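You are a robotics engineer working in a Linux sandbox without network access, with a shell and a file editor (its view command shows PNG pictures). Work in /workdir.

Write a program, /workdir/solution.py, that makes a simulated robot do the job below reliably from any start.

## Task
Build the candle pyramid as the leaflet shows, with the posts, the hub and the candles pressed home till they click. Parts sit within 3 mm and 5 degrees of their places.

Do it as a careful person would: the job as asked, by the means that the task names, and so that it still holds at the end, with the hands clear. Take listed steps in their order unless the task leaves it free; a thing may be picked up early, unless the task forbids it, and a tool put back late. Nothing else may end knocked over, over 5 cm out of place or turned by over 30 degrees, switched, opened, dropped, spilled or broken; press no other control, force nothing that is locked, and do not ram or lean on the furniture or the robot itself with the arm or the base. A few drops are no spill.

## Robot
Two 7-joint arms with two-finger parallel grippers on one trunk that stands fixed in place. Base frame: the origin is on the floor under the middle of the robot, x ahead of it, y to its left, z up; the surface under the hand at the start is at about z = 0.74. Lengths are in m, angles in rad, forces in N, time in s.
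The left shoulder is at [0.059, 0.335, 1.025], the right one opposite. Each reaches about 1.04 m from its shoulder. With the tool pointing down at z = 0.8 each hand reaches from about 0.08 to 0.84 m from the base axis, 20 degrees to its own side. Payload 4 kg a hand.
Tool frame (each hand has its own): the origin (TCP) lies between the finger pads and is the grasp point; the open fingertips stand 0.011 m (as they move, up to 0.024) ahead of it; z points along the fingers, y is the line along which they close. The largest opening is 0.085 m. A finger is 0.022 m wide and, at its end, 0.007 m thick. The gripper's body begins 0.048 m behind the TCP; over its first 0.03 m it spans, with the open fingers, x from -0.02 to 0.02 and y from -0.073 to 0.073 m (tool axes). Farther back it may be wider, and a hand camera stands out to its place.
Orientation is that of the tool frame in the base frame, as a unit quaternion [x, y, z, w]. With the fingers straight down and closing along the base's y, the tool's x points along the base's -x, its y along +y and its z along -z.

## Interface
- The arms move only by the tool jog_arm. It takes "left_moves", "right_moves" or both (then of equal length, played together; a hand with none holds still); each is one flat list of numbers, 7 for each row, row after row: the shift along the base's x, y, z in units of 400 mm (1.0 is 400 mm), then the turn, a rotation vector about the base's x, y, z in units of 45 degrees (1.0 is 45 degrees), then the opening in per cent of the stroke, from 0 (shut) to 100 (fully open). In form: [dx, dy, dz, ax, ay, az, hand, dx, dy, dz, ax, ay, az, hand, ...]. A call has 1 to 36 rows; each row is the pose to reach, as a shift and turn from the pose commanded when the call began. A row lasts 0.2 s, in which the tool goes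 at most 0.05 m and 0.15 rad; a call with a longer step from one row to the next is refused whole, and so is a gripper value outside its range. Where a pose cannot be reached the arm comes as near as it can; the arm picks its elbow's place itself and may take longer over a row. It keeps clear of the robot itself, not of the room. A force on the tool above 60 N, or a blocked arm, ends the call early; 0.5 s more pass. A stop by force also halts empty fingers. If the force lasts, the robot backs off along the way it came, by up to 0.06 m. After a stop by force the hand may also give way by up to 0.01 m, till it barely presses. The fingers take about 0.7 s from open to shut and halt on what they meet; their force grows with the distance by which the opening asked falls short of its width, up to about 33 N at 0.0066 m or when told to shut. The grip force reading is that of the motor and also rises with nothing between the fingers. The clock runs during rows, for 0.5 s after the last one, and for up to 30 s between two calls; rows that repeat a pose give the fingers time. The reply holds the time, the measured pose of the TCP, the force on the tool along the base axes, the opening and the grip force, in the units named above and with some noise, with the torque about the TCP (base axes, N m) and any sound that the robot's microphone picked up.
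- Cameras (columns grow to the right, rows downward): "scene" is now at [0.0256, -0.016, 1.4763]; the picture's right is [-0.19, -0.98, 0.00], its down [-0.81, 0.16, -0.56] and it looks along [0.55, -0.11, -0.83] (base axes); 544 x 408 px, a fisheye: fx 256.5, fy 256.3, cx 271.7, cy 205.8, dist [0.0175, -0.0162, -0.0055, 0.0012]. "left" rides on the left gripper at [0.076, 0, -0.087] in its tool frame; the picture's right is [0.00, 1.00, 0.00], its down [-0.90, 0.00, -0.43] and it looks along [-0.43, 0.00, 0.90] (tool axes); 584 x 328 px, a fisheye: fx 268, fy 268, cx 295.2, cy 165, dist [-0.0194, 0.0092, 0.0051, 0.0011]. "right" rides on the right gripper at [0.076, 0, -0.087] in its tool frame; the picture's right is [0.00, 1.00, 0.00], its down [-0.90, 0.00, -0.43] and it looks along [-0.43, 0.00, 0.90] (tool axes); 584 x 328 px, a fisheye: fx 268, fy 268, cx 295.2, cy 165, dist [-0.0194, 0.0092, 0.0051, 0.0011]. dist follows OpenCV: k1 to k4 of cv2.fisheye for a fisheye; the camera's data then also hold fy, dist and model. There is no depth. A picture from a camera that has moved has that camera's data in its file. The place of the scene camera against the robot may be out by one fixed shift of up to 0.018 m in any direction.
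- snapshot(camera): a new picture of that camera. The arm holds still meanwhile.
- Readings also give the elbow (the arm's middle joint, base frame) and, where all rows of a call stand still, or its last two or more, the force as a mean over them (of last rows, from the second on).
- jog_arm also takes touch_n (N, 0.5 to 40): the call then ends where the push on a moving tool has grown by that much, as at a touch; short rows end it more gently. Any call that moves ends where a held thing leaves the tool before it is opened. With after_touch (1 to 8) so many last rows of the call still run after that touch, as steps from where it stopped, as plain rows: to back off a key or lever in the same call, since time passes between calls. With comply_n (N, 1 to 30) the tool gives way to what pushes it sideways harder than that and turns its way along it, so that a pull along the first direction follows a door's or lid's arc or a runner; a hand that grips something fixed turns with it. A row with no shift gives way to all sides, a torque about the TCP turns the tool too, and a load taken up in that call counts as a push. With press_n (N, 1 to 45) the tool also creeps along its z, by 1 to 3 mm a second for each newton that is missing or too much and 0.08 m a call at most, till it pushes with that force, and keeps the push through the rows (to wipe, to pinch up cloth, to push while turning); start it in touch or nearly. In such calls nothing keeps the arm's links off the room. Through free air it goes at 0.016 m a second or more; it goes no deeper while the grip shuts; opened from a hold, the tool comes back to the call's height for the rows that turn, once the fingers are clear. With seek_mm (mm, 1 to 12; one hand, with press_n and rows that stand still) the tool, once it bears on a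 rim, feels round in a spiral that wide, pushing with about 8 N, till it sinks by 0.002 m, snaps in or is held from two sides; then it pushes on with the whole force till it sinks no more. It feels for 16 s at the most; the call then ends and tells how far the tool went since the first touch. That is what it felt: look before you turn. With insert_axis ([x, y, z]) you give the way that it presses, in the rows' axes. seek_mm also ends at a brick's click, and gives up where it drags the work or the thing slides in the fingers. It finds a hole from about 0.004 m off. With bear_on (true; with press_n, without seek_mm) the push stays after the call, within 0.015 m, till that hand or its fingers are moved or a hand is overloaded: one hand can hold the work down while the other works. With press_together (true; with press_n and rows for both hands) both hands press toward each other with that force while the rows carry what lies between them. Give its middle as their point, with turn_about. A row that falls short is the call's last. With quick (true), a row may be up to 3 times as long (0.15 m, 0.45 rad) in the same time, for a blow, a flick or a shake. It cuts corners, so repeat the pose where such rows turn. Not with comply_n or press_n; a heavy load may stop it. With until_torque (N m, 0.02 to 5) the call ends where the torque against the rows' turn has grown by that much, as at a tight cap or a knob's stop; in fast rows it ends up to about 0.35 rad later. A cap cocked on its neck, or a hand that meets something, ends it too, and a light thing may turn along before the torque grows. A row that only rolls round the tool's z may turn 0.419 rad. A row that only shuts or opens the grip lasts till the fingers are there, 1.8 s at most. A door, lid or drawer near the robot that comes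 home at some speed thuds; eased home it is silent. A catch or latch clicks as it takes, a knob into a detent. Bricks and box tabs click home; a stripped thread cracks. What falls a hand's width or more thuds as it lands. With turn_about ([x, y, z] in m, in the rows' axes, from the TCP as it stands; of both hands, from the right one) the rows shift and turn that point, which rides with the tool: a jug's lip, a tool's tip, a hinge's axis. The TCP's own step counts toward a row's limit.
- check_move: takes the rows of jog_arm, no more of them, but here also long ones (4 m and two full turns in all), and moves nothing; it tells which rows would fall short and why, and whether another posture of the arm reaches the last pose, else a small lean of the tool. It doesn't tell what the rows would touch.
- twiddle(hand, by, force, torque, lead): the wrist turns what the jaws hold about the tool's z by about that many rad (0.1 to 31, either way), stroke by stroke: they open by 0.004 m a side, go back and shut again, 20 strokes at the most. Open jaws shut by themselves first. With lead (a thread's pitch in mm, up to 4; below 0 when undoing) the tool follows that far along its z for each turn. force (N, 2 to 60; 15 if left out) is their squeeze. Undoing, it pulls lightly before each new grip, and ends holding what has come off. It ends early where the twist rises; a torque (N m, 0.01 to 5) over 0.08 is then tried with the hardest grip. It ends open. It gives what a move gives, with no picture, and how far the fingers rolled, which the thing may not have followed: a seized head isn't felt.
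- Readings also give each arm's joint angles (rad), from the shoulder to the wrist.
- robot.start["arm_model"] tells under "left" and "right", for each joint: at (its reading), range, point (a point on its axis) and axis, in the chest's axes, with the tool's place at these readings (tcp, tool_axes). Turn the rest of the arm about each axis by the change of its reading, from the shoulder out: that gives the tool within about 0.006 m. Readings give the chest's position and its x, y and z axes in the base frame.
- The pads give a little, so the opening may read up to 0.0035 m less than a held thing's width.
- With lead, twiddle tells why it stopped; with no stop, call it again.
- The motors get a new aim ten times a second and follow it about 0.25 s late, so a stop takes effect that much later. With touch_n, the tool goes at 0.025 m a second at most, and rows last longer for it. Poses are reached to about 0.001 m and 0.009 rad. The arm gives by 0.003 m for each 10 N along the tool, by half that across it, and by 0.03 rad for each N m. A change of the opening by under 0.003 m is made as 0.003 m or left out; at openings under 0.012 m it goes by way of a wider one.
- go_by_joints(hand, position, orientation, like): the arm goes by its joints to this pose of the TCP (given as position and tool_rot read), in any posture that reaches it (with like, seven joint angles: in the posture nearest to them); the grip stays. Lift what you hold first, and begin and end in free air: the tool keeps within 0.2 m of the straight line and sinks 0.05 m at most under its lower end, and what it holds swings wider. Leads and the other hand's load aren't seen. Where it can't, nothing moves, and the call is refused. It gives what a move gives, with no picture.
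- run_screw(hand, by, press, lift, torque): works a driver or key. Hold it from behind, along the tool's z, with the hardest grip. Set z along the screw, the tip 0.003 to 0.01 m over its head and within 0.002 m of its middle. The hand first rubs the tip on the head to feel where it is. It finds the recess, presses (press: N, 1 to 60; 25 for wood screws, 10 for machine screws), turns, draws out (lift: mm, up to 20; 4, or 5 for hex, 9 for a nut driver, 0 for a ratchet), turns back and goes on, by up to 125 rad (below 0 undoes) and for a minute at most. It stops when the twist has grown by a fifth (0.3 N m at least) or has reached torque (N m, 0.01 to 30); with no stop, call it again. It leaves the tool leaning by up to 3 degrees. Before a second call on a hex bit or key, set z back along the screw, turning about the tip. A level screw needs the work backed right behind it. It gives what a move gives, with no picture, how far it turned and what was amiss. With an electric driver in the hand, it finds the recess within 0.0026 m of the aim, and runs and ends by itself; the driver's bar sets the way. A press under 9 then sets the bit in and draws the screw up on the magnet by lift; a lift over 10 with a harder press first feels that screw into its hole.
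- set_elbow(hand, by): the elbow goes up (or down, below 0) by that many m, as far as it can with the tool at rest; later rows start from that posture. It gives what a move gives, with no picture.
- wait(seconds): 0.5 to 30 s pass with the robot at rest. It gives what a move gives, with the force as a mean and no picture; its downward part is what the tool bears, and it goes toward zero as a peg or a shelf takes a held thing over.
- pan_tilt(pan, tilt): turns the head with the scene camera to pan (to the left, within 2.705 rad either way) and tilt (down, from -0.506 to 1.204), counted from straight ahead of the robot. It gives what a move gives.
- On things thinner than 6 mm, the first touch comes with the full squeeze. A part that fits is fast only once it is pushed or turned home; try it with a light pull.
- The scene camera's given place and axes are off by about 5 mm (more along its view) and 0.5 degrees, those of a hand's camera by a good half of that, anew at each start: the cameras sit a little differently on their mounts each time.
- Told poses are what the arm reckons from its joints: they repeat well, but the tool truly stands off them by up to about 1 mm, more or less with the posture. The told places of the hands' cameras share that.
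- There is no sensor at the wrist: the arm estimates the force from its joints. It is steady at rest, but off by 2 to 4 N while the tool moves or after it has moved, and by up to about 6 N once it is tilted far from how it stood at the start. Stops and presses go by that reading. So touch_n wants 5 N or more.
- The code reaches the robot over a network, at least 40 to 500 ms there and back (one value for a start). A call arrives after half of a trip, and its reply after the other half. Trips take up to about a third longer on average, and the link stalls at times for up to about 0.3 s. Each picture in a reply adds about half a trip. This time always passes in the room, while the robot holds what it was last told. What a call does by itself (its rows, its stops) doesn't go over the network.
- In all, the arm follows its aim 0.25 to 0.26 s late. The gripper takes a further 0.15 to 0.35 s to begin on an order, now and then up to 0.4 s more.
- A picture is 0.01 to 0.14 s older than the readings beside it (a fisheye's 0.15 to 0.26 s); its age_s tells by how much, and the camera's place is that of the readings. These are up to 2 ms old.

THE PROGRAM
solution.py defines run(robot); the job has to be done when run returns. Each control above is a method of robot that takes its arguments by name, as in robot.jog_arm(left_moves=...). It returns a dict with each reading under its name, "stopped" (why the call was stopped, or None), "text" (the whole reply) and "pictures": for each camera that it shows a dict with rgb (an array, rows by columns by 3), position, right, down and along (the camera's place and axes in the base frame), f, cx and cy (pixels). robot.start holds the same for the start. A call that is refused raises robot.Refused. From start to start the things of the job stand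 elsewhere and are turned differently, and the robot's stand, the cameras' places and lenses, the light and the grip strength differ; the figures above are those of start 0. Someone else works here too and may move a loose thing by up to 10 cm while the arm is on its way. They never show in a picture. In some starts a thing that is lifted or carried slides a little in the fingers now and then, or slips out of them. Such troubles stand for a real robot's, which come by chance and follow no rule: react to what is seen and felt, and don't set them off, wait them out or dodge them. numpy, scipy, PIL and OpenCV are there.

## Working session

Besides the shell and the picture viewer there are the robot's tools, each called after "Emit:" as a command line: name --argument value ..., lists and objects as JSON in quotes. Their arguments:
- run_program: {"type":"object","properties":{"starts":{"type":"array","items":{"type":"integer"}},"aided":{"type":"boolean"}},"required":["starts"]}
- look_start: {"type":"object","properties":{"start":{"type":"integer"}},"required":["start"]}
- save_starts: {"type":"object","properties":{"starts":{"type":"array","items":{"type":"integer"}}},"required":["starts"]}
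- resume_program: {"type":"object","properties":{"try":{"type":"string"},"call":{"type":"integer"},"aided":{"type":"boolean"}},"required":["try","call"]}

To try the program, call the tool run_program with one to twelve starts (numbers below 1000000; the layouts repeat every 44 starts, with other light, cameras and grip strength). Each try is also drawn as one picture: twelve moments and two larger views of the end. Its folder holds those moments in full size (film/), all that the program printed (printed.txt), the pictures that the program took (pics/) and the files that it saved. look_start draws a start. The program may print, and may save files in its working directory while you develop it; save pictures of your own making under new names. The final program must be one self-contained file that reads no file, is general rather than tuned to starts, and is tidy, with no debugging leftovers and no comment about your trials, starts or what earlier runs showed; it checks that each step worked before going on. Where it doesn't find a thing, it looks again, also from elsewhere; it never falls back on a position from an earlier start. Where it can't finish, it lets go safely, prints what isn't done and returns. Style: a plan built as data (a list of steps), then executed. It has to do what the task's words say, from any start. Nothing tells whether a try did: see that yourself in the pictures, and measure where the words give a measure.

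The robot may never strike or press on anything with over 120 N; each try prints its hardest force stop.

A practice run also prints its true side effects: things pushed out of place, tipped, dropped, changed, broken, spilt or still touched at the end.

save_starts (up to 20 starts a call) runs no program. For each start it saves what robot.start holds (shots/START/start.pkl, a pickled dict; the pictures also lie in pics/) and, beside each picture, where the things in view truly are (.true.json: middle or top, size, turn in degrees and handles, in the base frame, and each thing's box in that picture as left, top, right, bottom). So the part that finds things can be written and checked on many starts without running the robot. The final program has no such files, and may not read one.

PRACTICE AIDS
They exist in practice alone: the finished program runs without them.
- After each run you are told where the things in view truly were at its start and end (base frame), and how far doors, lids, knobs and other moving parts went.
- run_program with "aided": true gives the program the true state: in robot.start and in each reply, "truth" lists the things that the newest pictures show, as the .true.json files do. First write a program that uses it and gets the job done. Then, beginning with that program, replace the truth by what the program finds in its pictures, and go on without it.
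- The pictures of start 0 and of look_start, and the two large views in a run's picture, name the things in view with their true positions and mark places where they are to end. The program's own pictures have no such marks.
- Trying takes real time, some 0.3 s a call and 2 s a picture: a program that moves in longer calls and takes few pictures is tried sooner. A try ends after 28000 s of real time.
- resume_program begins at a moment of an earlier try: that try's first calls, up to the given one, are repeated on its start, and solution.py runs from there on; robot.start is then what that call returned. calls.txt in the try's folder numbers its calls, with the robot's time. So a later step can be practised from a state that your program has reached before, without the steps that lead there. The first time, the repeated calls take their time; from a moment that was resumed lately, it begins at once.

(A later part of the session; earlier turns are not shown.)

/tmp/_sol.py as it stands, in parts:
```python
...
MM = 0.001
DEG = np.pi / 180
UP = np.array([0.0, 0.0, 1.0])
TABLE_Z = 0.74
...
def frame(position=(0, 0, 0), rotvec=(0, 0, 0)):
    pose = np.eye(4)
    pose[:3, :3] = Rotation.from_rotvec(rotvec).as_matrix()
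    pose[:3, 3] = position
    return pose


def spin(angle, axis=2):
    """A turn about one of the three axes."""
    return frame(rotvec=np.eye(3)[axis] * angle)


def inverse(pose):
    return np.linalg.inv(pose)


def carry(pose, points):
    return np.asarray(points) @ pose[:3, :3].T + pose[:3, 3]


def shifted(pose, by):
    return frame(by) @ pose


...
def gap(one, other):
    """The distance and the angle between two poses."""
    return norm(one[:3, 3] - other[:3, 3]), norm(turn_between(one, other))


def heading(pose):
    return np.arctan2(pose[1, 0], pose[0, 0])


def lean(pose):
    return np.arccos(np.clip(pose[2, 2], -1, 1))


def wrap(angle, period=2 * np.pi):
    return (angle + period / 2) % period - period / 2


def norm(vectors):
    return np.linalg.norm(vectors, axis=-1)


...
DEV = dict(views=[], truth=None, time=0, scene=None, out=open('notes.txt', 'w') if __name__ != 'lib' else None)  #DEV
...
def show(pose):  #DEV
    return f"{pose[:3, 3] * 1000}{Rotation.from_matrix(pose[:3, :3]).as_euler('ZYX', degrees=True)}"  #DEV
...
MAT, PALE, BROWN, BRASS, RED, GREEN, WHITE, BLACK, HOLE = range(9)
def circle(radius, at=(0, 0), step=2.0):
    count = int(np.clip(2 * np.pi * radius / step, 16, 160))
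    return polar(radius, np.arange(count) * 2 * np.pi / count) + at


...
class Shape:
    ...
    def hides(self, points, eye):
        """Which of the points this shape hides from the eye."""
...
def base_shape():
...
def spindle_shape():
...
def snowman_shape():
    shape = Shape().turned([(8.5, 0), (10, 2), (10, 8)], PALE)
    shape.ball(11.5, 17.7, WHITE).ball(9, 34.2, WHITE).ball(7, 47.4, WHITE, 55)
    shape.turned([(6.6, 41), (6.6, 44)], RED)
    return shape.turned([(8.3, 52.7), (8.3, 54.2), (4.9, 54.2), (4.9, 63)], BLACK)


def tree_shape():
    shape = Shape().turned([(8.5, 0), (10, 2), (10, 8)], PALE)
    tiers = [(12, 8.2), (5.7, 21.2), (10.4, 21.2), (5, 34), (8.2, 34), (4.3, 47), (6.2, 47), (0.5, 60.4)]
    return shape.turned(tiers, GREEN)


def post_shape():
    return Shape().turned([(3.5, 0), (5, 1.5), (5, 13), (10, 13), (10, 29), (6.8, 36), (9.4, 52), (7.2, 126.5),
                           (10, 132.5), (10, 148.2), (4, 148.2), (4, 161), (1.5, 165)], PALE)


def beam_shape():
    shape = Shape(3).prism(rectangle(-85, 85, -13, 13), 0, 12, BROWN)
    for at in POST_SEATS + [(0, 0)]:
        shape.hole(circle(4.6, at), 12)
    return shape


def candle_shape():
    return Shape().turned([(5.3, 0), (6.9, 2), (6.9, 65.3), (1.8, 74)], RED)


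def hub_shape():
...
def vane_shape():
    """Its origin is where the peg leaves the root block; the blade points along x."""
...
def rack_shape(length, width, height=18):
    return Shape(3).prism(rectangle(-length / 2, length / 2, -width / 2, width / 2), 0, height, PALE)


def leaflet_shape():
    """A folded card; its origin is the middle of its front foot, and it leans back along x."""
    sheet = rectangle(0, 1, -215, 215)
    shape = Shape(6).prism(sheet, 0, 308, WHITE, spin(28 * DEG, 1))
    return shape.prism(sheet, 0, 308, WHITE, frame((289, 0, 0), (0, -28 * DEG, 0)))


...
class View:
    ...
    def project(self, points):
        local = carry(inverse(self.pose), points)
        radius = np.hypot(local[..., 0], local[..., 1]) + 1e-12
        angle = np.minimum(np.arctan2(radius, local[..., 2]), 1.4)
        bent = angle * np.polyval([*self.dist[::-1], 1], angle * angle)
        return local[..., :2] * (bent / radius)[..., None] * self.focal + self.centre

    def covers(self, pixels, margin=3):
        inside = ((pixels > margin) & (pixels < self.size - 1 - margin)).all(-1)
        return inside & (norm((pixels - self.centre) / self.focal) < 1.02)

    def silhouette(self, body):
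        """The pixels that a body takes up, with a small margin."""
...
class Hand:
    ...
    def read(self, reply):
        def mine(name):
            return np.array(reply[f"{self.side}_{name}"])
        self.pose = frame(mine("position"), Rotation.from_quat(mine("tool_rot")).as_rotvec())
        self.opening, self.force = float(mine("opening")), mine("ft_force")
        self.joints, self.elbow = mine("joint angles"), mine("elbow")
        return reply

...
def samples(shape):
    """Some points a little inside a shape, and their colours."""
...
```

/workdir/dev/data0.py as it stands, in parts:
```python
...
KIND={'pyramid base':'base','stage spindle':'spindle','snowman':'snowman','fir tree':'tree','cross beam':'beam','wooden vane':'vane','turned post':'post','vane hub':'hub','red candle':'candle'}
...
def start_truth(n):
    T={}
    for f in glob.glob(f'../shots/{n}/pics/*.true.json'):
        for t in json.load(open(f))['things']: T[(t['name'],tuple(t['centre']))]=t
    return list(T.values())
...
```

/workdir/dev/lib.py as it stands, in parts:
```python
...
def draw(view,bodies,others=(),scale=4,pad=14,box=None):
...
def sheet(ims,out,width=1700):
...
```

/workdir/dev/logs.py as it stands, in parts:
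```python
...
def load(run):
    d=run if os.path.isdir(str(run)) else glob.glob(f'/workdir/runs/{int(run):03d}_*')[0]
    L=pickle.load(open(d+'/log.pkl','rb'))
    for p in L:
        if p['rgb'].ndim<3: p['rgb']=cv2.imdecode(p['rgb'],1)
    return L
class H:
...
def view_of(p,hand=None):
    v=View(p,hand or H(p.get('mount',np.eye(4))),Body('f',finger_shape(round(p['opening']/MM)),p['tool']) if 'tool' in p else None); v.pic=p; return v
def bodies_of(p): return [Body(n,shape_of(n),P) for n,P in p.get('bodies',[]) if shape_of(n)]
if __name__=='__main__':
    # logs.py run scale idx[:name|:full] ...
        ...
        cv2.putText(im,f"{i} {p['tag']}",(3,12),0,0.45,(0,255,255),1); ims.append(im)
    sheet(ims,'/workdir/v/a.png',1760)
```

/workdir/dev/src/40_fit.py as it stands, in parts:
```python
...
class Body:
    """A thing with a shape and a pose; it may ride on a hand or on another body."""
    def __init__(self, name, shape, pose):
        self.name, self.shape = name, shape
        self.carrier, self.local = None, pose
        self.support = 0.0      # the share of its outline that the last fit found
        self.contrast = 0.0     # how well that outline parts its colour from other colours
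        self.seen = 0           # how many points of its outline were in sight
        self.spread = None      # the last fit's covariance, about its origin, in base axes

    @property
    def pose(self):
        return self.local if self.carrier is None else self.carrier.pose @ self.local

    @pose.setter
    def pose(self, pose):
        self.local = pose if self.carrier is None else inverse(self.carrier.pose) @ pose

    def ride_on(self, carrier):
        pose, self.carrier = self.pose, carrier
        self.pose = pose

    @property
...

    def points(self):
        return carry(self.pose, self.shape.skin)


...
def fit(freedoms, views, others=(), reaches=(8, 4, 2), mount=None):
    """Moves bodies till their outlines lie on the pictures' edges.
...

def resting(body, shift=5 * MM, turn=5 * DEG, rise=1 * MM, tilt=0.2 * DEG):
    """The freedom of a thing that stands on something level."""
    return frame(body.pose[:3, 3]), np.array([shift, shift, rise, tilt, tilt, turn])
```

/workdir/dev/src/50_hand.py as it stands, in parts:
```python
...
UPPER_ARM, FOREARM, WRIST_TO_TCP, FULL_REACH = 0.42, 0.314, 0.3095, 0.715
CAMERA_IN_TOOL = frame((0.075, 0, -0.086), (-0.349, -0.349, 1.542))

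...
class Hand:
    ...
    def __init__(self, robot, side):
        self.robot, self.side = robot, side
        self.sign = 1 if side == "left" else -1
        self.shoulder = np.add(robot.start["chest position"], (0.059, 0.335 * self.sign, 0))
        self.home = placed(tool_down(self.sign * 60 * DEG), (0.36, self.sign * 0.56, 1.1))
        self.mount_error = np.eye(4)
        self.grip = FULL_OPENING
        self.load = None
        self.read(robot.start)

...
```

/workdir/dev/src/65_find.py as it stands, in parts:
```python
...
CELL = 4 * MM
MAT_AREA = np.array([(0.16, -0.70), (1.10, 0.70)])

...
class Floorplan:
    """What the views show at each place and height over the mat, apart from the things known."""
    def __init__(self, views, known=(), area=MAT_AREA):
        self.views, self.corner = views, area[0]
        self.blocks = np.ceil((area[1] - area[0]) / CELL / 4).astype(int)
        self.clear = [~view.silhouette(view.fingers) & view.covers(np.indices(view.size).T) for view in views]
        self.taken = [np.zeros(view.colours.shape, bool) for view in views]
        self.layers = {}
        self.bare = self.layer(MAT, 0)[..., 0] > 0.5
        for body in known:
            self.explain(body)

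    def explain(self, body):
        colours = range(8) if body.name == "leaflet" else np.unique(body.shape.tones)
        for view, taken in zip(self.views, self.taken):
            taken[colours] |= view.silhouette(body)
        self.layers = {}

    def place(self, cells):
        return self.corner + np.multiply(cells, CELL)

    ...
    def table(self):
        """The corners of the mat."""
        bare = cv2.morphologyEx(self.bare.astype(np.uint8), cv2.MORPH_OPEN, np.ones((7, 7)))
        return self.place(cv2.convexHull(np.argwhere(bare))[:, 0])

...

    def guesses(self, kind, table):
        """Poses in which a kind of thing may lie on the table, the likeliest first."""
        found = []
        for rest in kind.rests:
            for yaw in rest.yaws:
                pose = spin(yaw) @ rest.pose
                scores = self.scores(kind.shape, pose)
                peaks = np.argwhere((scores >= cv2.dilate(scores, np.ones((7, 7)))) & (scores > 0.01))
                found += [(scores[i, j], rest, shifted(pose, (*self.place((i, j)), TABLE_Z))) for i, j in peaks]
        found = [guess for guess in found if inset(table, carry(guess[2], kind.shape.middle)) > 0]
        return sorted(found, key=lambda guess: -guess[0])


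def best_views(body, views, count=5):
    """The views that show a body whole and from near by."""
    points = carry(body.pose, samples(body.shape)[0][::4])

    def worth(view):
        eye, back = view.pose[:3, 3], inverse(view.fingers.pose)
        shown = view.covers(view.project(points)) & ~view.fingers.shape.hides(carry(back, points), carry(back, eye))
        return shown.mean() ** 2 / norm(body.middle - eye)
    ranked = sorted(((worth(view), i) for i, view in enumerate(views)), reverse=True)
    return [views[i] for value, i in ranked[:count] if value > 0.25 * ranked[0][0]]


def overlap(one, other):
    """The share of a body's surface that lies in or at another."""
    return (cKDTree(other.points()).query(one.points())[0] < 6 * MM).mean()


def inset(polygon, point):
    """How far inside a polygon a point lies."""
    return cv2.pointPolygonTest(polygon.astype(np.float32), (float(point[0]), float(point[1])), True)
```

```bash
cd /workdir/dev; cat > src/26_kinds.py <<'EOF'
# ---------------------------------------------------------------- how things lie

Rest = namedtuple("Rest", "pose yaws")
Kind = namedtuple("Kind", "shape count slack rests falls", defaults=[[]])
# How far a thing may be off a first guess: sideways, in height (both mm) and in tilt (degrees).
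FLAT, RACKED, TUMBLED, PROPPED = (5, 0.3, 0.2), (5, 2, 0.7), (6, 3, 6), (30, 0.1, 0.2)


def rest(z=0, pitch=0, roll=0, every=360, period=360):
    """A way to lie on the mat, and the headings to try it in."""
    return Rest(frame(UP * z * MM) @ spin(pitch * DEG, 1) @ spin(roll * DEG, 0), np.arange(0, period, every) * DEG)


KINDS = {
    "leaflet": Kind(leaflet_shape(), 1, PROPPED, [rest(every=5)]),
    "base": Kind(base_shape(), 1, FLAT, [rest(every=8, period=180)]),
    "long rack": Kind(rack_shape(250, 70, 18), 1, FLAT, [rest(every=5, period=180)]),
    "rack": Kind(rack_shape(170, 48, 21), 3, FLAT, [rest(every=6, period=180)]),
    "beam": Kind(beam_shape(), 1, FLAT, [rest(every=6, period=180)]),
    "hub": Kind(hub_shape(), 1, FLAT, [rest()]),
    "spindle": Kind(spindle_shape(), 1, RACKED, [rest(2)]),
    "post": Kind(post_shape(), 2, RACKED, [rest(5)]),
    "candle": Kind(candle_shape(), 4, RACKED, [rest(4)]),
    "snowman": Kind(snowman_shape(), 1, FLAT, [rest()]),
    "tree": Kind(tree_shape(), 2, FLAT, [rest()]),
    "vane": Kind(vane_shape(), 6, TUMBLED, [rest(13, 11, -30, 10), rest(22, 0, 0, 10), rest(13.7, -10, -10, 10),
                                            rest(6.3, -5.6, -77, 10), rest(12.8, 0, 167, 10)],
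                 [rest(12, 0, 128.5, 10), rest(6.7, -8, 90, 10)]),
}


EOF
python3 - <<'EOF'
s=open('src/65_find.py').read()
a=s.index('    def guesses(self'); b=s.index('def best_views')
s=s[:a]+'''    def guesses(self, shape, rests, table):
        """Poses in which a shape may lie on the table, the likeliest first."""
        found = []
        for way in rests:
            for yaw in way.yaws:
                pose = spin(yaw) @ way.pose
                scores = self.scores(shape, pose)
                peaks = np.argwhere((scores >= cv2.dilate(scores, np.ones((7, 7)))) & (scores > 0.01))
                found += [(scores[i, j], shifted(pose, (*self.place((i, j)), TABLE_Z))) for i, j in peaks]
        found = [(score, pose) for score, pose in found if inset(table, carry(pose, shape.middle)) > -0.01]
        found.sort(key=lambda guess: -guess[0])
        return [pose for score, pose in found if score > 0.25 * found[0][0]]

    def identify(self, name, rests, count, table, hints=()):
        """Fits a shape at the likeliest places and returns the best matches."""
        shape = KINDS[name].shape
        tried, matches = [], []
        for pose in [*hints, *self.guesses(shape, rests, table)]:
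            body = Body(name, shape, pose)
            if len(tried) >= (count + 6) * len(rests):
                break
            if not any(norm(body.middle - middle) < max(0.012, 0.2 * shape.radius) and gap(pose, other)[1] < 25 * DEG
                       for middle, other in tried):
                tried.append((body.middle, pose))
                reaches = (20, 12, 6, 3) if name == "leaflet" else (5, 3, 2)
                fit({body: loose(body)}, best_views(body, self.views), self.known, reaches)
                matches.append(body)
        found = []
        for body in sorted(matches, key=lambda body: -body.merit):
            rivals = found + [other for other in self.known if other.name == name]
            if body.merit > 0.55 and all(overlap(body, other) < 0.3 for other in rivals):
                found.append(body)
        DEV["found"] = found  #DEV
        return found[:count]


def loose(body):
    """The freedom of a thing that lies about."""
    shift, rise, tilt = KINDS[body.name].slack if lean(body.pose) < 20 * DEG else TUMBLED
    return freedom(frame(body.middle), shift, rise, tilt, 8)


'''+s[b:]
s=s.replace('''        self.layers = {}
        self.bare''','''        self.layers, self.known = {}, []
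        self.bare''').replace('''            taken[colours] |= view.silhouette(body)
''','''            taken[colours] |= view.silhouette(body)
        self.known.append(body)
''').replace("if value > 0.25 * ranked[0][0]]","if value >= 0.25 * ranked[0][0]]")
open('src/65_find.py','w').write(s)
s=open('src/40_fit.py').read()
a=s.index('def resting(')
s=s[:a]+'''def freedom(about, shift, rise, tilt, turn):
    """How far a thing is free to move across and along a frame's z (mm), and to tilt and turn (degrees)."""
    return about, np.array([shift * MM, shift * MM, rise * MM, tilt * DEG, tilt * DEG, turn * DEG])


'''
s=s.replace('''    def points(self):''','''    @property
    def merit(self):
        return self.support + self.contrast

    def points(self):''')
open('src/40_fit.py','w').write(s)
EOF
cat > t27.py <<'EOF'
from logs import *
from data0 import start_truth, KIND
M=pickle.load(open('mounts13.pkl','rb'))
for n in map(int,sys.argv[1:]):
  L=load(f'/workdir/runs/013_start{n}'); hs={k:H(m) for k,m in M[n].items()}
  V=[view_of(p,hs[p['hand']]) for p in L[:16]]; T=start_truth(n); t0=time.time()
  fp=Floorplan(V,[]); tb=fp.table(); out=''
  for name,k in KINDS.items():
    F=fp.identify(name,k.rests,k.count,tb); A=DEV['found']
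    tt=[t for t in T if KIND.get(t['name'])==name]
    def e(b):
        if not tt: return ''
        t=min(tt,key=lambda t:norm(t['centre']-b.middle)); d=norm(t['centre']-b.middle)*1000; bad=d>4
        if name=='vane': y,l=wrap(heading(b.pose)/DEG-t['yaw'],360),lean(b.pose)/DEG-t['tilt']; return f"!{d:.0f}/{y:.0f}/{l:.0f}" if bad or abs(y)>5 or abs(l)>8 else ''
        return f"!{d:.0f}" if bad else ''
    out+=f" {name[:4]} "+' '.join(f"{'|' if i==k.count else ''}{b.merit:.2f}{e(b) if i<k.count else ''}" for i,b in enumerate(A[:k.count+1]))+(' MISSING' if len(F)<k.count else '')
    for b in F: fp.explain(b)
  print(n,out,f'{time.time()-t0:.0f}s',flush=True)
  os.makedirs('scenes',exist_ok=True); pickle.dump(([(b.name,b.pose) for b in fp.known],tb,fp.bare),open(f'scenes/{n}.pkl','wb'))
EOF
export OMP_NUM_THREADS=1; (python3 t27.py 0 1 3 4 5 11 > /tmp/a1 2>&1 &  python3 t27.py 14 15 16 17 18 19 > /tmp/a2 2>&1; wait); cat /tmp/a1 /tmp/a2
```

```text
0  leaf 1.20 base 1.32 long 1.44 |0.64 rack 1.06 0.98 0.94 beam 1.59 hub 1.54 spin 1.02 post 0.99 0.95 |0.77 cand 1.72!131 1.66!87 1.64 1.61!43 snow 1.12 tree 1.08 1.05 vane 1.64 1.61 1.60 1.59 1.35 1.25 |0.68 27s
1  leaf 1.29 base 1.20 long 1.25 |0.66 rack 1.09 1.04 0.80 beam 1.52 hub 1.02 spin 0.92 post 0.95 0.89 |0.62 cand 1.64 1.59!132 1.48!45 1.43!89 snow 0.98 tree 1.07 0.93 vane 1.71 1.66 1.52 1.44 1.34 1.29 |0.98 28s
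3  leaf 1.16 base 1.19 long 0.98 |0.77 rack 1.04 0.83 0.78 beam 1.28 hub 1.00 spin 0.87 post 1.03 0.93 |0.73 cand 1.68!89 1.48!133 1.47!45 1.42!6 snow 0.99 tree 0.98 0.96 vane 1.58 1.55 1.53 1.52 1.39 1.21 |0.76 22s
4  leaf 1.27 base 1.28 long 1.35 |0.87 rack 1.11 1.07 0.88 beam 1.60 hub 1.63 spin 0.98 post 1.06 0.99 |0.94 cand 1.70!131 1.64!87 1.61!43 1.57 snow 1.04 tree 1.13 1.05 vane 1.65 1.61 1.43 1.38 1.31 1.31 |0.81 25s
5  leaf 1.27 base 1.30 long 1.33 |0.65 rack 1.19 0.96 0.95 beam 1.57 hub 1.01 spin 1.00 post 1.06 0.91 |0.87 cand 1.77!44 1.75!89 1.58 1.56!133 snow 1.16 tree 1.01 0.91 vane 1.64 1.61 1.61 1.56 1.36 1.26 22s
11  leaf 1.29 base 1.35 long 1.25 |0.73 rack 1.19 0.98 0.88 beam 1.65 hub 1.06 spin 1.00 post 1.15 1.15 |0.94 cand 1.72!132 1.70!88 1.69 1.61!44 snow 1.13 tree 1.12 1.12 vane 1.72 1.64 1.62 1.56 1.55 1.39 |0.75 22s
14  leaf  MISSING base 1.34 long 1.15 |0.76 rack 1.19 1.04 0.90 beam 1.68 hub 1.05 spin 0.93 post 1.32 1.29 |0.90 cand 1.74!133 1.62 1.59!89 1.56!45 snow 1.10 tree 1.08 1.06 vane 1.62 1.62 1.61 1.46 1.32 1.32 |0.77 28s
15  leaf 0.97 base 1.26 long 1.21 |0.56 rack 1.15 1.02 0.94 beam 1.45 hub 1.51 spin 0.89 post 1.23 1.16 |0.56 cand 1.46 1.38!88 1.38!132 1.36!43 snow 1.17 tree 0.97 0.83 vane 1.55 1.55 1.48 1.47 1.41 1.40 |0.78 24s
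16  leaf 1.08 base 1.23 long 1.17 rack 1.03 1.02 0.76 beam 1.57 hub 1.57 spin 0.85 post 1.12 0.95 cand 1.62 1.62!131 1.60!43 1.57!87 snow 1.00 tree 1.09 1.01 vane 1.59 1.47 1.44 1.32 1.30 0.73!18/167/26 |0.69 24s
17  leaf 1.41 base 1.34 long 1.43 |0.91 rack 1.07 0.92 0.83 beam 1.64 hub 1.65 spin 1.20 post 1.15 1.05 |0.88 cand 1.72!132 1.69!88 1.69 1.67!44 snow 1.12 tree 1.19 1.09 vane 1.67 1.58 1.49 1.46 1.36 1.14!8/1/163 |0.65 24s
18  leaf 1.31 base 1.27 long 1.13 |0.75 rack 1.02 0.94 0.91 beam 1.55 hub 1.56 spin 0.88 post 1.05 0.92 |0.77 cand 1.59 1.52!44 1.43!88 1.43!131 snow 1.07 tree 1.03 0.82 vane 1.51 1.49 1.41 1.24 1.22 1.19 |0.60 22s
19  leaf 1.04 base 1.26 long 1.31 |0.67 rack 1.04 0.79 0.79 beam 1.47 hub 1.07 spin 1.07 post 0.99 0.98 |0.68 cand 1.65!130 1.59 1.52!87 1.49!43 snow 1.00 tree 1.10 1.02 vane 1.70 1.33 1.31 1.30 1.18 0.99!17/3/71 |0.87 24s
```

```bash
cd /workdir/dev; cat > t30.py <<'EOF'
from logs import *
from data0 import start_truth, KIND
M=pickle.load(open('mounts13.pkl','rb'))
def scene(n):
  L=load(f'/workdir/runs/013_start{n}'); hs={k:H(m) for k,m in M[n].items()}
  B,tb,bare=pickle.load(open(f'scenes/{n}.pkl','rb'))
  return L,[view_of(p,hs[p['hand']]) for p in L],[Body(a,KINDS[a].shape,b) for a,b in B],tb
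def fill(b,views):
    pts,tones=samples(b.shape); pts=carry(b.pose,pts); r=[]
    for v in views:
        px=v.project(pts); back=inverse(v.fingers.pose); ok=v.covers(px)&~v.fingers.shape.hides(carry(back,pts),carry(back,v.pose[:3,3]))
        i=px[ok].round().astype(int); r+=list(v.colours[MAT,i[:,1],i[:,0]]/255)
    return 1-np.mean(r)
if __name__=='__main__':
  ims=[]
  for n,name in ((4,'post'),(11,'post'),(5,'post'),(16,'vane'),(19,'vane'),(17,'vane'),(1,'vane'),(14,'leaflet')):
    L,V,B,tb=scene(n); V=V[:16]; names=list(KINDS); fp=Floorplan(V,[b for b in B if names.index(b.name)<names.index(name)]); k=KINDS[name]
    fp.identify(name,k.rests,k.count,tb); A=DEV['found']
    print(n,name,[f"{(b.middle*1000).round()} {b.merit:.2f} fill {fill(b,best_views(b,V)):.2f} {fill(b,V):.2f}" for b in A[max(k.count-2,0):k.count+1]])
    if name=='leaflet': print(tb); ims+=[cv2.resize(L[i]['rgb'][...,::-1],None,fx=.8,fy=.8) for i in (1,9)]; continue
    b=A[k.count if n in (4,11,5,1) else k.count-1]
    if n==16: print([t for t in start_truth(16) if t['tilt']>60])
    ims+=[draw(v,[b],[],scale=2,pad=25) for v in best_views(b,V)[:2]]
  sheet(ims,'/workdir/v/a.png',1500)
EOF
python3 t30.py
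```

```text
4 post ['[602. 397. 828.] 1.06 fill 1.00 1.00', '[601. 341. 828.] 0.99 fill 1.00 1.00', '[1011. -612.  825.] 0.94 fill 1.00 0.93']
11 post ['[702. 341. 828.] 1.15 fill 1.00 1.00', '[699. 397. 828.] 1.15 fill 1.00 1.00', '[1048. -613.  826.] 0.94 fill 1.00 0.99']
5 post ['[656. 219. 828.] 1.06 fill 1.00 1.00', '[654. 163. 828.] 0.91 fill 1.00 1.00', '[1091. -648.  827.] 0.87 fill 1.00 1.00']
16 vane ['[ 514. -237.  763.] 1.30 fill 1.00 1.00', '[ 518. -297.  746.] 0.73 fill 1.00 0.88', '[ 515. -235.  750.] 0.69 fill 1.00 0.95']
[{'name': 'wooden vane', 'centre': [0.277, -0.259, 0.751], 'size': [0.094, 0.036, 0.03], 'yaw': 80.0, 'tilt': 77, 'foot_top_z': [0.725, 0.776]}]
19 vane ['[ 331. -540.  753.] 1.18 fill 0.99 0.99', '[ 511. -336.  749.] 0.99 fill 0.98 0.87', '[ 523. -384.  758.] 0.87 fill 1.00 1.00']
17 vane ['[ 506. -258.  764.] 1.36 fill 1.00 1.00', '[ 443. -156.  761.] 1.14 fill 1.00 1.00', '[ 536. -293.  765.] 0.65 fill 0.75 0.77']
1 vane ['[ 572. -191.  764.] 1.34 fill 1.00 1.00', '[ 424. -121.  763.] 1.29 fill 1.00 1.00', '[ 408. -244.  745.] 0.98 fill 1.00 1.00']
14 leaflet []
[[ 1.1   0.54]
 [ 1.04  0.54]
 [ 1.02  0.54]
 [ 0.47  0.54]
 [ 0.46  0.53]
 [ 0.46 -0.7 ]
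 [ 1.1  -0.7 ]]
```

View /workdir/v/a.png

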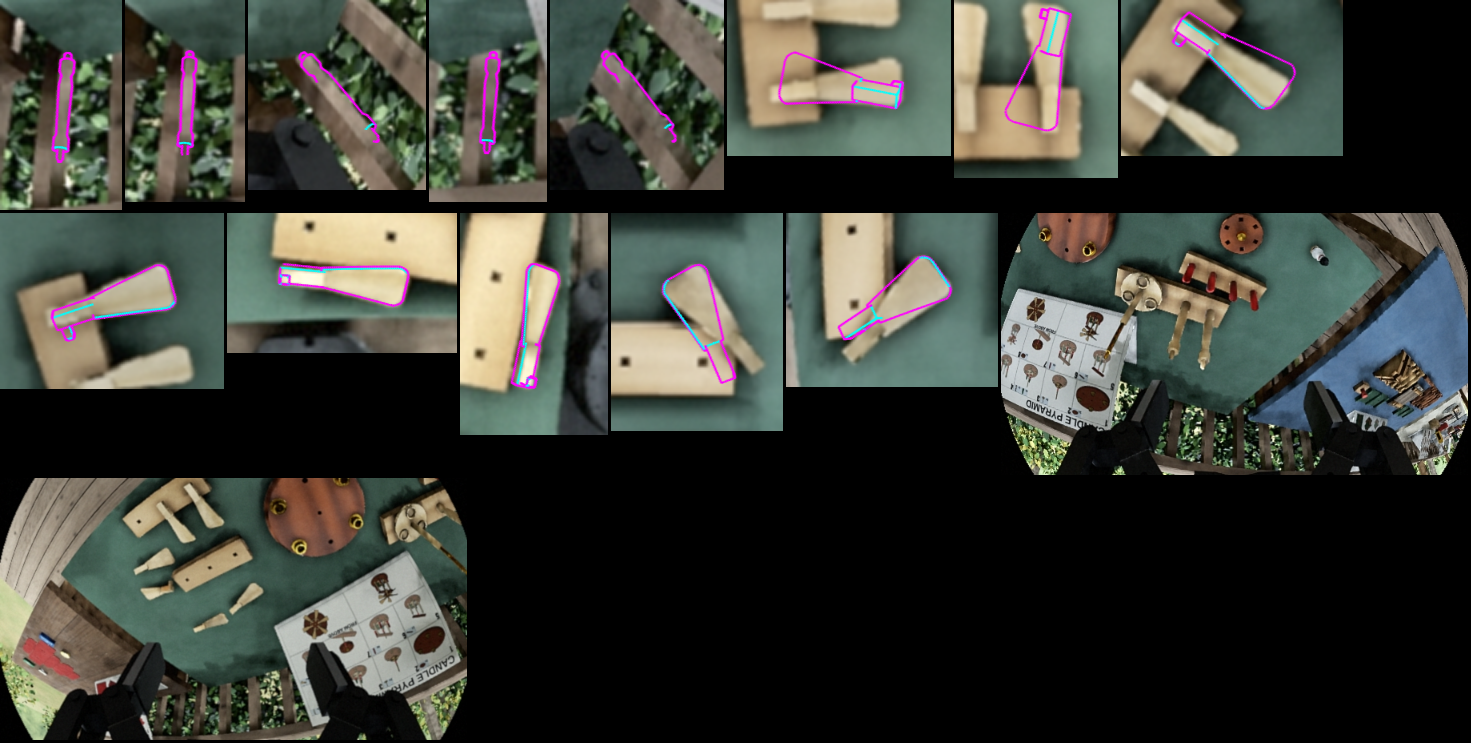

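```bash
cd /workdir/dev; python3 - <<'EOF'
s=open('src/65_find.py').read()
s=s.replace('MAT_AREA = np.array([(0.16, -0.70), (1.10, 0.70)])','MAT_AREA = np.array([(0.16, -0.70), (1.22, 0.70)])')
s=s.replace('''    """The share of a body's surface that lies in or at another."""
    return (cKDTree(other.points()).query(one.points())[0] < 6 * MM).mean()''','''    """The share of a body that lies over or under another."""
    return (cKDTree(other.points()[:, :2]).query(one.points()[:, :2])[0] < 4 * MM).mean()''')
s=s.replace("overlap(body, other) < 0.3","overlap(body, other) < 0.4")
s=s.replace('''        """The corners of the mat."""
        bare = cv2.morphologyEx(self.bare.astype(np.uint8), cv2.MORPH_OPEN, np.ones((7, 7)))
        return self.place(cv2.convexHull(np.argwhere(bare))[:, 0])''','''        """The corners of the mat, as far as the arms reach."""
        cells = np.argwhere(cv2.morphologyEx(self.bare.astype(np.uint8), cv2.MORPH_OPEN, np.ones((7, 7))))
        near = norm(np.abs(self.place(cells)) - SHOULDER[:2]) < 0.96
        return self.place(cv2.convexHull(cells[near])[:, 0])''')
s=s.replace("if inset(table, carry(pose, shape.middle)) > -0.01]","if inset(table, pose[:3, 3]) > -0.02]")
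open('src/65_find.py','w').write(s)
s=open('src/50_hand.py').read()
s=s.replace("CAMERA_IN_TOOL =","SHOULDER = np.array([0.059, 0.335, 0])     # the left one, from the chest\nCAMERA_IN_TOOL =").replace('np.add(robot.start["chest position"], (0.059, 0.335 * self.sign, 0))','robot.start["chest position"] + SHOULDER * (1, self.sign, 1)')
open('src/50_hand.py','w').write(s)
EOF
cat > t31.py <<'EOF'
from t30 import *
ims=[]
for n in map(int,sys.argv[1:]):
    L,V,B,tb=scene(n); T=[t for t in start_truth(n) if t['name']=='wooden vane']
    odd=[t for t in T if not (30<t['tilt']<34 and t['centre'][2]<.749) and not(t['tilt']<3 and abs(t['centre'][2]-.764)<.0011)]
    W=[v for v in V if v.pic['tag']=='vane']
    for i in range(0,len(W),3):
        w=W[i:i+3]; c=w[0].pose; aim=c[:3,3]+c[:3,2]*(0.752-c[2,3])/c[2,2]; t=min(T,key=lambda t:norm(t['centre']-aim)); t0=time.time()
        c=np.array(t['centre']); K=[b for b in B if norm(b.middle-c)>0.03 or b.name!='vane']; k=KINDS['vane']
        fp=Floorplan(w,K,c[:2]+np.array([[-.1],[.1]])); F=fp.identify('vane',k.rests,1,c[:2]+circle(0.05)); b=F[0]
        print(n,t['centre'],t['yaw'],t['tilt'],'->',(b.middle-c)*1000,show(b.pose),f"{lean(b.pose)/DEG:.0f} {b.support:.2f} {b.contrast:.2f} {time.time()-t0:.1f}s")
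        if t in odd: ims+=[draw(v,[b],K,scale=2,pad=15) for v in w[:2]]
sheet(ims,'/workdir/v/a.png',1700)
EOF
export OMP_NUM_THREADS=1; python3 t31.py 0 1 3 4 5 11 15 16 17 18 19
```

```text
0 [0.411, -0.267, 0.759] 114.0 18 -> [-0.57 -0.18  1.62] [ 427.15 -304.74  756.37][113.27  -3.53 -16.94] 17 0.71 0.47 3.2s
0 [0.391, -0.516, 0.747] -86.0 32 -> [ 0.09 -0.04 -0.2 ] [ 387.59 -475.29  752.83][-86.33  10.54 -29.81] 31 0.88 0.69 2.5s
1 [0.414, -0.252, 0.76] 43.0 18 -> [ 0.39 -0.64  0.09] [ 385.1  -279.65  771.12][42.66 17.96 -0.46] 18 0.84 0.62 2.6s
1 [0.424, -0.121, 0.764] 0.0 2 -> [-0.02 -0.23 -0.42] [ 382.65 -121.05  762.65][-0.27  1.18 -0.64] 1 0.79 0.45 2.7s
3 [0.414, -0.221, 0.752] 169.0 8 -> [ 0.46 -0.17  1.38] [ 455.04 -228.73  755.66][169.63   5.63   4.47] 7 0.58 0.38 2.6s
3 [0.398, -0.492, 0.747] -97.0 32 -> [-0.31 -0.11  0.41] [ 401.76 -451.41  753.38][-97.    10.43 -30.72] 32 0.82 0.62 2.5s
4 [0.541, -0.171, 0.753] 89.0 11 -> [ 0.75  0.63 -0.33] [ 540.79 -211.7   753.34][89.1   3.37 10.16] 11 0.83 0.62 2.8s
4 [0.401, -0.165, 0.764] -3.0 2 -> [ 0.48  0.07 -0.3 ] [ 360.21 -162.72  762.86][-3.08  1.31 -0.31] 1 0.82 0.45 2.7s
5 [0.618, -0.308, 0.751] -40.0 77 -> [-0.72 -1.2   0.21] [ 584.7  -284.15  746.75][-39.98  -5.61 -76.54] 77 0.83 0.65 1.9s
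5 [0.483, -0.538, 0.747] -13.0 32 -> [-0.99 -0.07  0.11] [ 441.99 -529.88  753.47][-12.85  10.99 -30.55] 32 0.88 0.75 2.3s
11 [0.662, -0.14, 0.751] -50.0 167 -> [-0.28 -1.1   0.13] [ 635.73 -108.99  752.79][-50.46  -0.12 167.03] 167 0.83 0.62 2.4s
11 [0.466, -0.167, 0.764] -3.0 2 -> [-0.19 -0.22 -0.49] [ 424.55 -164.75  762.7 ][-3.45  1.37 -0.64] 2 0.82 0.45 2.8s
15 [0.587, -0.323, 0.752] 111.0 9 -> [ 0.4  -0.58  0.36] [ 601.98 -362.25  753.42][110.97   3.93   7.19] 8 0.86 0.66 2.9s
15 [0.69, -0.326, 0.76] 27.0 19 -> [ 1.32 -5.52 -6.77] [ 654.27 -349.85  753.18][ 24.03   0.9  -67.22] 67 0.53 0.34 2.8s
15 [0.476, -0.256, 0.747] -96.0 32 -> [ 0.5  -0.86 -0.15] [ 480.13 -216.12  752.85][-96.34  10.51 -29.8 ] 31 0.86 0.50 2.7s
16 [0.277, -0.259, 0.751] 80.0 77 -> [ 0.81 -0.17  0.07] [ 272.66 -299.92  746.37][ 80.38  -5.91 -75.41] 75 0.83 0.41 2.7s
16 [0.4, -0.181, 0.747] -100.0 32 -> [ 0.34 -0.12  0.04] [ 406.78 -140.74  753.11][-100.33   10.6   -30.12] 32 0.79 0.51 3.0s
17 [0.444, -0.157, 0.753] -100.0 10 -> [-0.39  1.25 -5.33] [ 447.97 -114.99  753.01][-96.91   9.76 -19.03] 21 0.59 0.34 2.7s
17 [0.729, -0.35, 0.747] -48.0 32 -> [ 0.18  1.03 -0.08] [ 700.9  -319.44  753.03][-47.5   10.64 -29.95] 32 0.84 0.65 2.8s
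18 [0.515, -0.373, 0.758] 121.0 22 -> [  7.2   -1.3  -10.98] [ 543.25 -409.82  745.01][118.23  -2.2  -76.54] 77 0.43 0.23 2.9s
18 [0.485, -0.283, 0.747] 166.0 32 -> [ 0.38 -0.38  0.06] [ 525.2  -292.61  753.22][165.69  10.7  -30.38] 32 0.82 0.62 3.2s
19 [0.331, -0.54, 0.752] 12.0 9 -> [-1.32 -0.55 -4.02] [ 290.43 -551.6   754.79][ 14.81  11.79 -21.27] 24 0.52 0.36 3.1s
19 [0.276, -0.266, 0.747] 65.0 32 -> [-0.21  0.17 -0.37] [ 259.47 -303.36  752.45][ 65.21  10.23 -30.84] 32 0.85 0.56 3.1s
```

View /workdir/v/a.png

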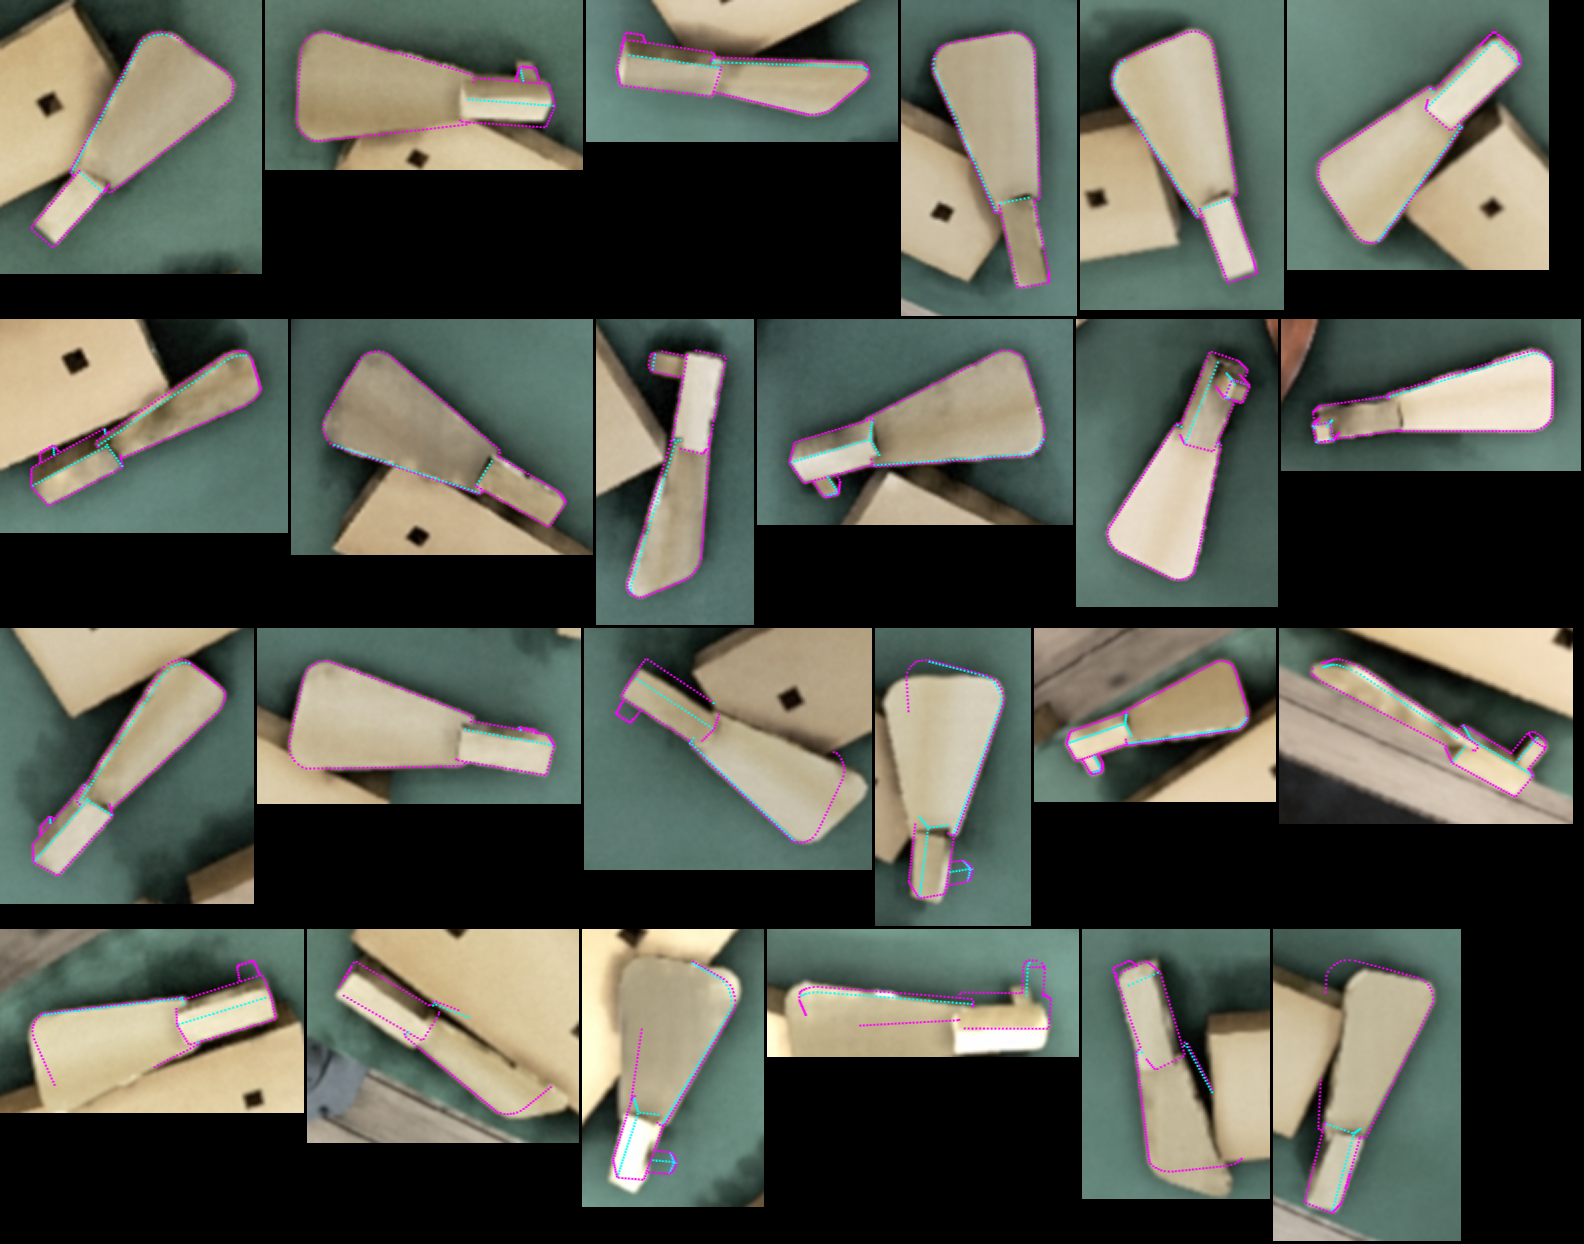

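```bash
cd /workdir/dev; python3 - <<'EOF'
s=open('src/65_find.py').read()
a=s.index('                reaches = (20, 12'); b=s.index('def best_views')
s=s[:a]+'''                settle(body, best_views(body, self.views), self.known)
                matches.append(body)
        found = []
        for body in sorted(matches, key=lambda body: -body.merit):
            rivals = found + [other for other in self.known if other.name == name]
            if body.merit > 0.55 and all(overlap(body, other) < 0.4 for other in rivals):
                found.append(body)
        DEV["found"] = found  #DEV
        for body in found[:count]:
            if slack(body) is TUMBLED:
                polish(body, best_views(body, self.views), self.known)
        return found[:count]


def slack(body):
    return KINDS[body.name].slack if lean(body.pose) < 20 * DEG else TUMBLED


def settle(body, views, others):
    """Fits a thing that lies about."""
    widest = 1.7 * slack(body)[0] * MM * views[0].focal[0] / norm(body.middle - views[0].pose[:3, 3])
    reaches = [reach for reach in (20, 12, 8, 5) if reach < widest] + [3, 2]
    fit({body: freedom(frame(body.middle), *slack(body), 8)}, views, others, reaches)


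def best_of(body, poses, refit):
    """Fits a body from each of some poses and leaves it in the best."""
    results = []
    for pose in poses:
        body.pose = pose
        refit()
        results.append((body.support, body.contrast, body.pose))
    body.support, body.contrast, body.pose = max(results, key=lambda result: result[0] + result[1])


def polish(body, views, others):
    """Tries a thing that may lean on something in other attitudes."""
    changes = [(0, 0, 0), (0, 25, 0), (0, -25, 0), (5, 50, 0), (-3, -50, 0), (6, 0, 0), (6, 15, -12), (6, 15, 12),
               (0, 170, 0)]
    for _ in range(3):
        before, middle = body.merit, frame(body.shape.middle)
        poses = [shifted(body.pose @ middle @ frame(rotvec=(roll * DEG, pitch * DEG, 0)) @ inverse(middle), UP * z * MM)
                 for z, roll, pitch in changes]
        best_of(body, poses, lambda: settle(body, views, others))
        if body.merit < before + 0.03:
            break


'''+s[b:]
open('src/65_find.py','w').write(s)
s=open('src/26_kinds.py').read()
s=s.replace('''rest(13.7, -10, -10, 10),
                                            rest(6.3''','''rest(13.5, 2, 2, 10),
                                            rest(6.3''')
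open('src/26_kinds.py','w').write(s)
EOF
export OMP_NUM_THREADS=1; python3 t31.py 0 1 3 4 5 11 15 16 17 18 19 | awk '{print}' | grep -v " 32 ->"| grep -v " 2 ->"; (python3 t27.py 0 1 3 4 5 11 > /tmp/a1 2>&1 &  python3 t27.py 14 15 16 17 18 19 > /tmp/a2 2>&1; wait); cat /tmp/a1 /tmp/a2 | sed 's/cand.*snow/snow/'
```

```text
0 [0.411, -0.267, 0.759] 114.0 18 -> [-0.36  0.39  0.21] [ 427.58 -303.84  753.27][113.71  -5.9  -17.54] 18 0.84 0.56 3.2s
1 [0.414, -0.252, 0.76] 43.0 18 -> [ 0.37 -0.74  0.06] [ 385.02 -279.67  771.11][42.52 17.98 -0.53] 18 0.85 0.62 2.8s
3 [0.414, -0.221, 0.752] 169.0 8 -> [ 0.14 -0.34  0.19] [ 454.71 -229.15  753.63][169.3    4.46   4.45] 6 0.86 0.58 2.7s
4 [0.541, -0.171, 0.753] 89.0 11 -> [ 0.55  0.62 -0.37] [ 540.56 -211.7   753.36][89.07  3.45 10.23] 11 0.84 0.62 4.1s
5 [0.618, -0.308, 0.751] -40.0 77 -> [-0.71 -1.2   0.21] [ 584.71 -284.14  746.76][-39.99  -5.61 -76.51] 77 0.83 0.65 2.7s
11 [0.662, -0.14, 0.751] -50.0 167 -> [-0.31 -1.09  0.13] [ 635.71 -108.97  752.74][-50.48  -0.18 167.21] 167 0.84 0.62 3.9s
15 [0.587, -0.323, 0.752] 111.0 9 -> [ 0.3  -0.63  0.38] [ 601.89 -362.29  753.42][110.98   3.91   7.2 ] 8 0.87 0.66 4.4s
15 [0.69, -0.326, 0.76] 27.0 19 -> [ 0.16 -1.74 -0.22] [ 653.93 -346.66  753.61][ 26.79  -6.23 -18.24] 19 0.85 0.57 6.1s
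16 [0.277, -0.259, 0.751] 80.0 77 -> [ 0.81 -0.17  0.08] [ 272.66 -299.92  746.39][ 80.39  -5.9  -75.4 ] 75 0.84 0.41 4.7s
17 [0.444, -0.157, 0.753] -100.0 10 -> [-0.43  0.63 -0.47] [ 451.07 -115.74  753.65][-100.08    4.      8.82] 10 0.80 0.44 4.5s
18 [0.515, -0.373, 0.758] 121.0 22 -> [ 0.46 -0.45 -0.5 ] [ 537.17 -408.37  753.27][120.91  -3.57 -22.55] 23 0.83 0.38 4.9s
19 [0.331, -0.54, 0.752] 12.0 9 -> [-0.31 -0.16  0.12] [ 290.19 -548.38  753.15][11.78  3.9   6.92] 8 0.80 0.61 4.4s
0  leaf 1.25 base 1.32 long 1.44 |0.64 rack 1.06 0.98 0.94 beam 1.59 hub 1.54 spin 1.02 post 0.99 0.95 |0.57 snow 1.12 tree 1.08 1.05 vane 1.64 1.61 1.60 1.58 1.35 1.26 |0.57 29s
1  leaf 1.30 base 1.20 long 1.25 |0.66 rack 1.09 1.04 0.80 beam 1.52 hub 1.02 spin 0.92 post 0.95 0.89 |0.61 snow 0.98 tree 1.07 0.93 vane 1.71 1.67 1.52 1.44 1.34 1.33 |0.58 28s
3  leaf 1.14 base 1.19 long 0.98 |0.77 rack 1.04 0.83 0.78 beam 1.28 hub 1.00 spin 0.87 post 1.03 0.93 |0.74 snow 0.99 tree 0.98 0.96 vane 1.59 1.55 1.53 1.52 1.40 1.21 |0.57 29s
4  leaf 1.24 base 1.28 long 1.35 |0.87 rack 1.11 1.07 0.88 beam 1.60 hub 1.63 spin 0.98 post 1.06 0.99 |0.75 snow 1.04 tree 1.13 1.05 vane 1.66 1.61 1.44 1.33 1.32 1.31 28s
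5  leaf  MISSING base 1.30 long 1.33 |0.65 rack 1.19 0.96 0.95 beam 1.57 |0.60 hub 1.01 spin 1.00 post 1.06 0.91 snow 1.16 tree 1.01 0.91 vane 1.64 1.62 1.61 1.56 1.37 1.26 30s
11  leaf 1.28 base 1.35 long 1.25 |0.73 rack 1.19 0.98 0.88 beam 1.65 hub 1.06 spin 1.00 post 1.15 1.15 snow 1.13 tree 1.12 1.12 vane 1.72 1.64 1.63 1.56 1.55 1.38 32s
14  leaf 1.33 |0.88 base 1.34 long 1.02 |0.76 rack 1.19 1.04 0.90 beam 1.68 hub 1.05 spin 0.90 post 1.31 1.29 snow 1.10 tree 1.08 1.06 vane 1.63 1.62 1.61 1.46 1.32 1.32 |0.79 30s
15  leaf 1.09 |0.87 base 1.26 long 1.21 |0.56 rack 1.15 1.02 0.94 beam 1.45 hub 1.51 spin 0.90 post 1.23 1.16 snow 1.17 tree 0.97 0.83 vane 1.56 1.55 1.48 1.47 1.41 1.40 29s
16  leaf 1.08 base 1.23 long 1.17 rack 1.03 1.02 0.76 beam 1.57 hub 1.57 spin 0.85 post 1.12 0.95 snow 1.00 tree 1.09 1.01 vane 1.59 1.47 1.45 1.32 1.30 0.69!9/178/-76 29s
17  leaf 1.40 base 1.34 long 1.43 |0.91 rack 1.07 0.92 0.83 beam 1.64 hub 1.65 spin 1.20 post 1.15 1.05 snow 1.12 tree 1.09 0.73!11 vane 1.67 1.58 1.50 1.46 1.37 1.18 29s
18  leaf 1.22 base 1.27 long 1.13 |0.75 rack 1.02 0.94 0.91 beam 1.55 hub 1.56 spin 0.88 post 1.05 0.92 snow 1.07 tree 1.03 0.82 vane 1.51 1.49 1.41 1.25 1.22 1.20 28s
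19  leaf 1.03 |0.75 base 1.26 long 1.31 |0.67 rack 1.04 0.80 0.79 beam 1.47 hub 1.07 spin 1.07 post 0.99 0.98 |0.82 snow 1.00 tree 1.10 1.02 vane 1.71 1.34 1.33 1.29 1.23 1.26 |0.79 32s
```

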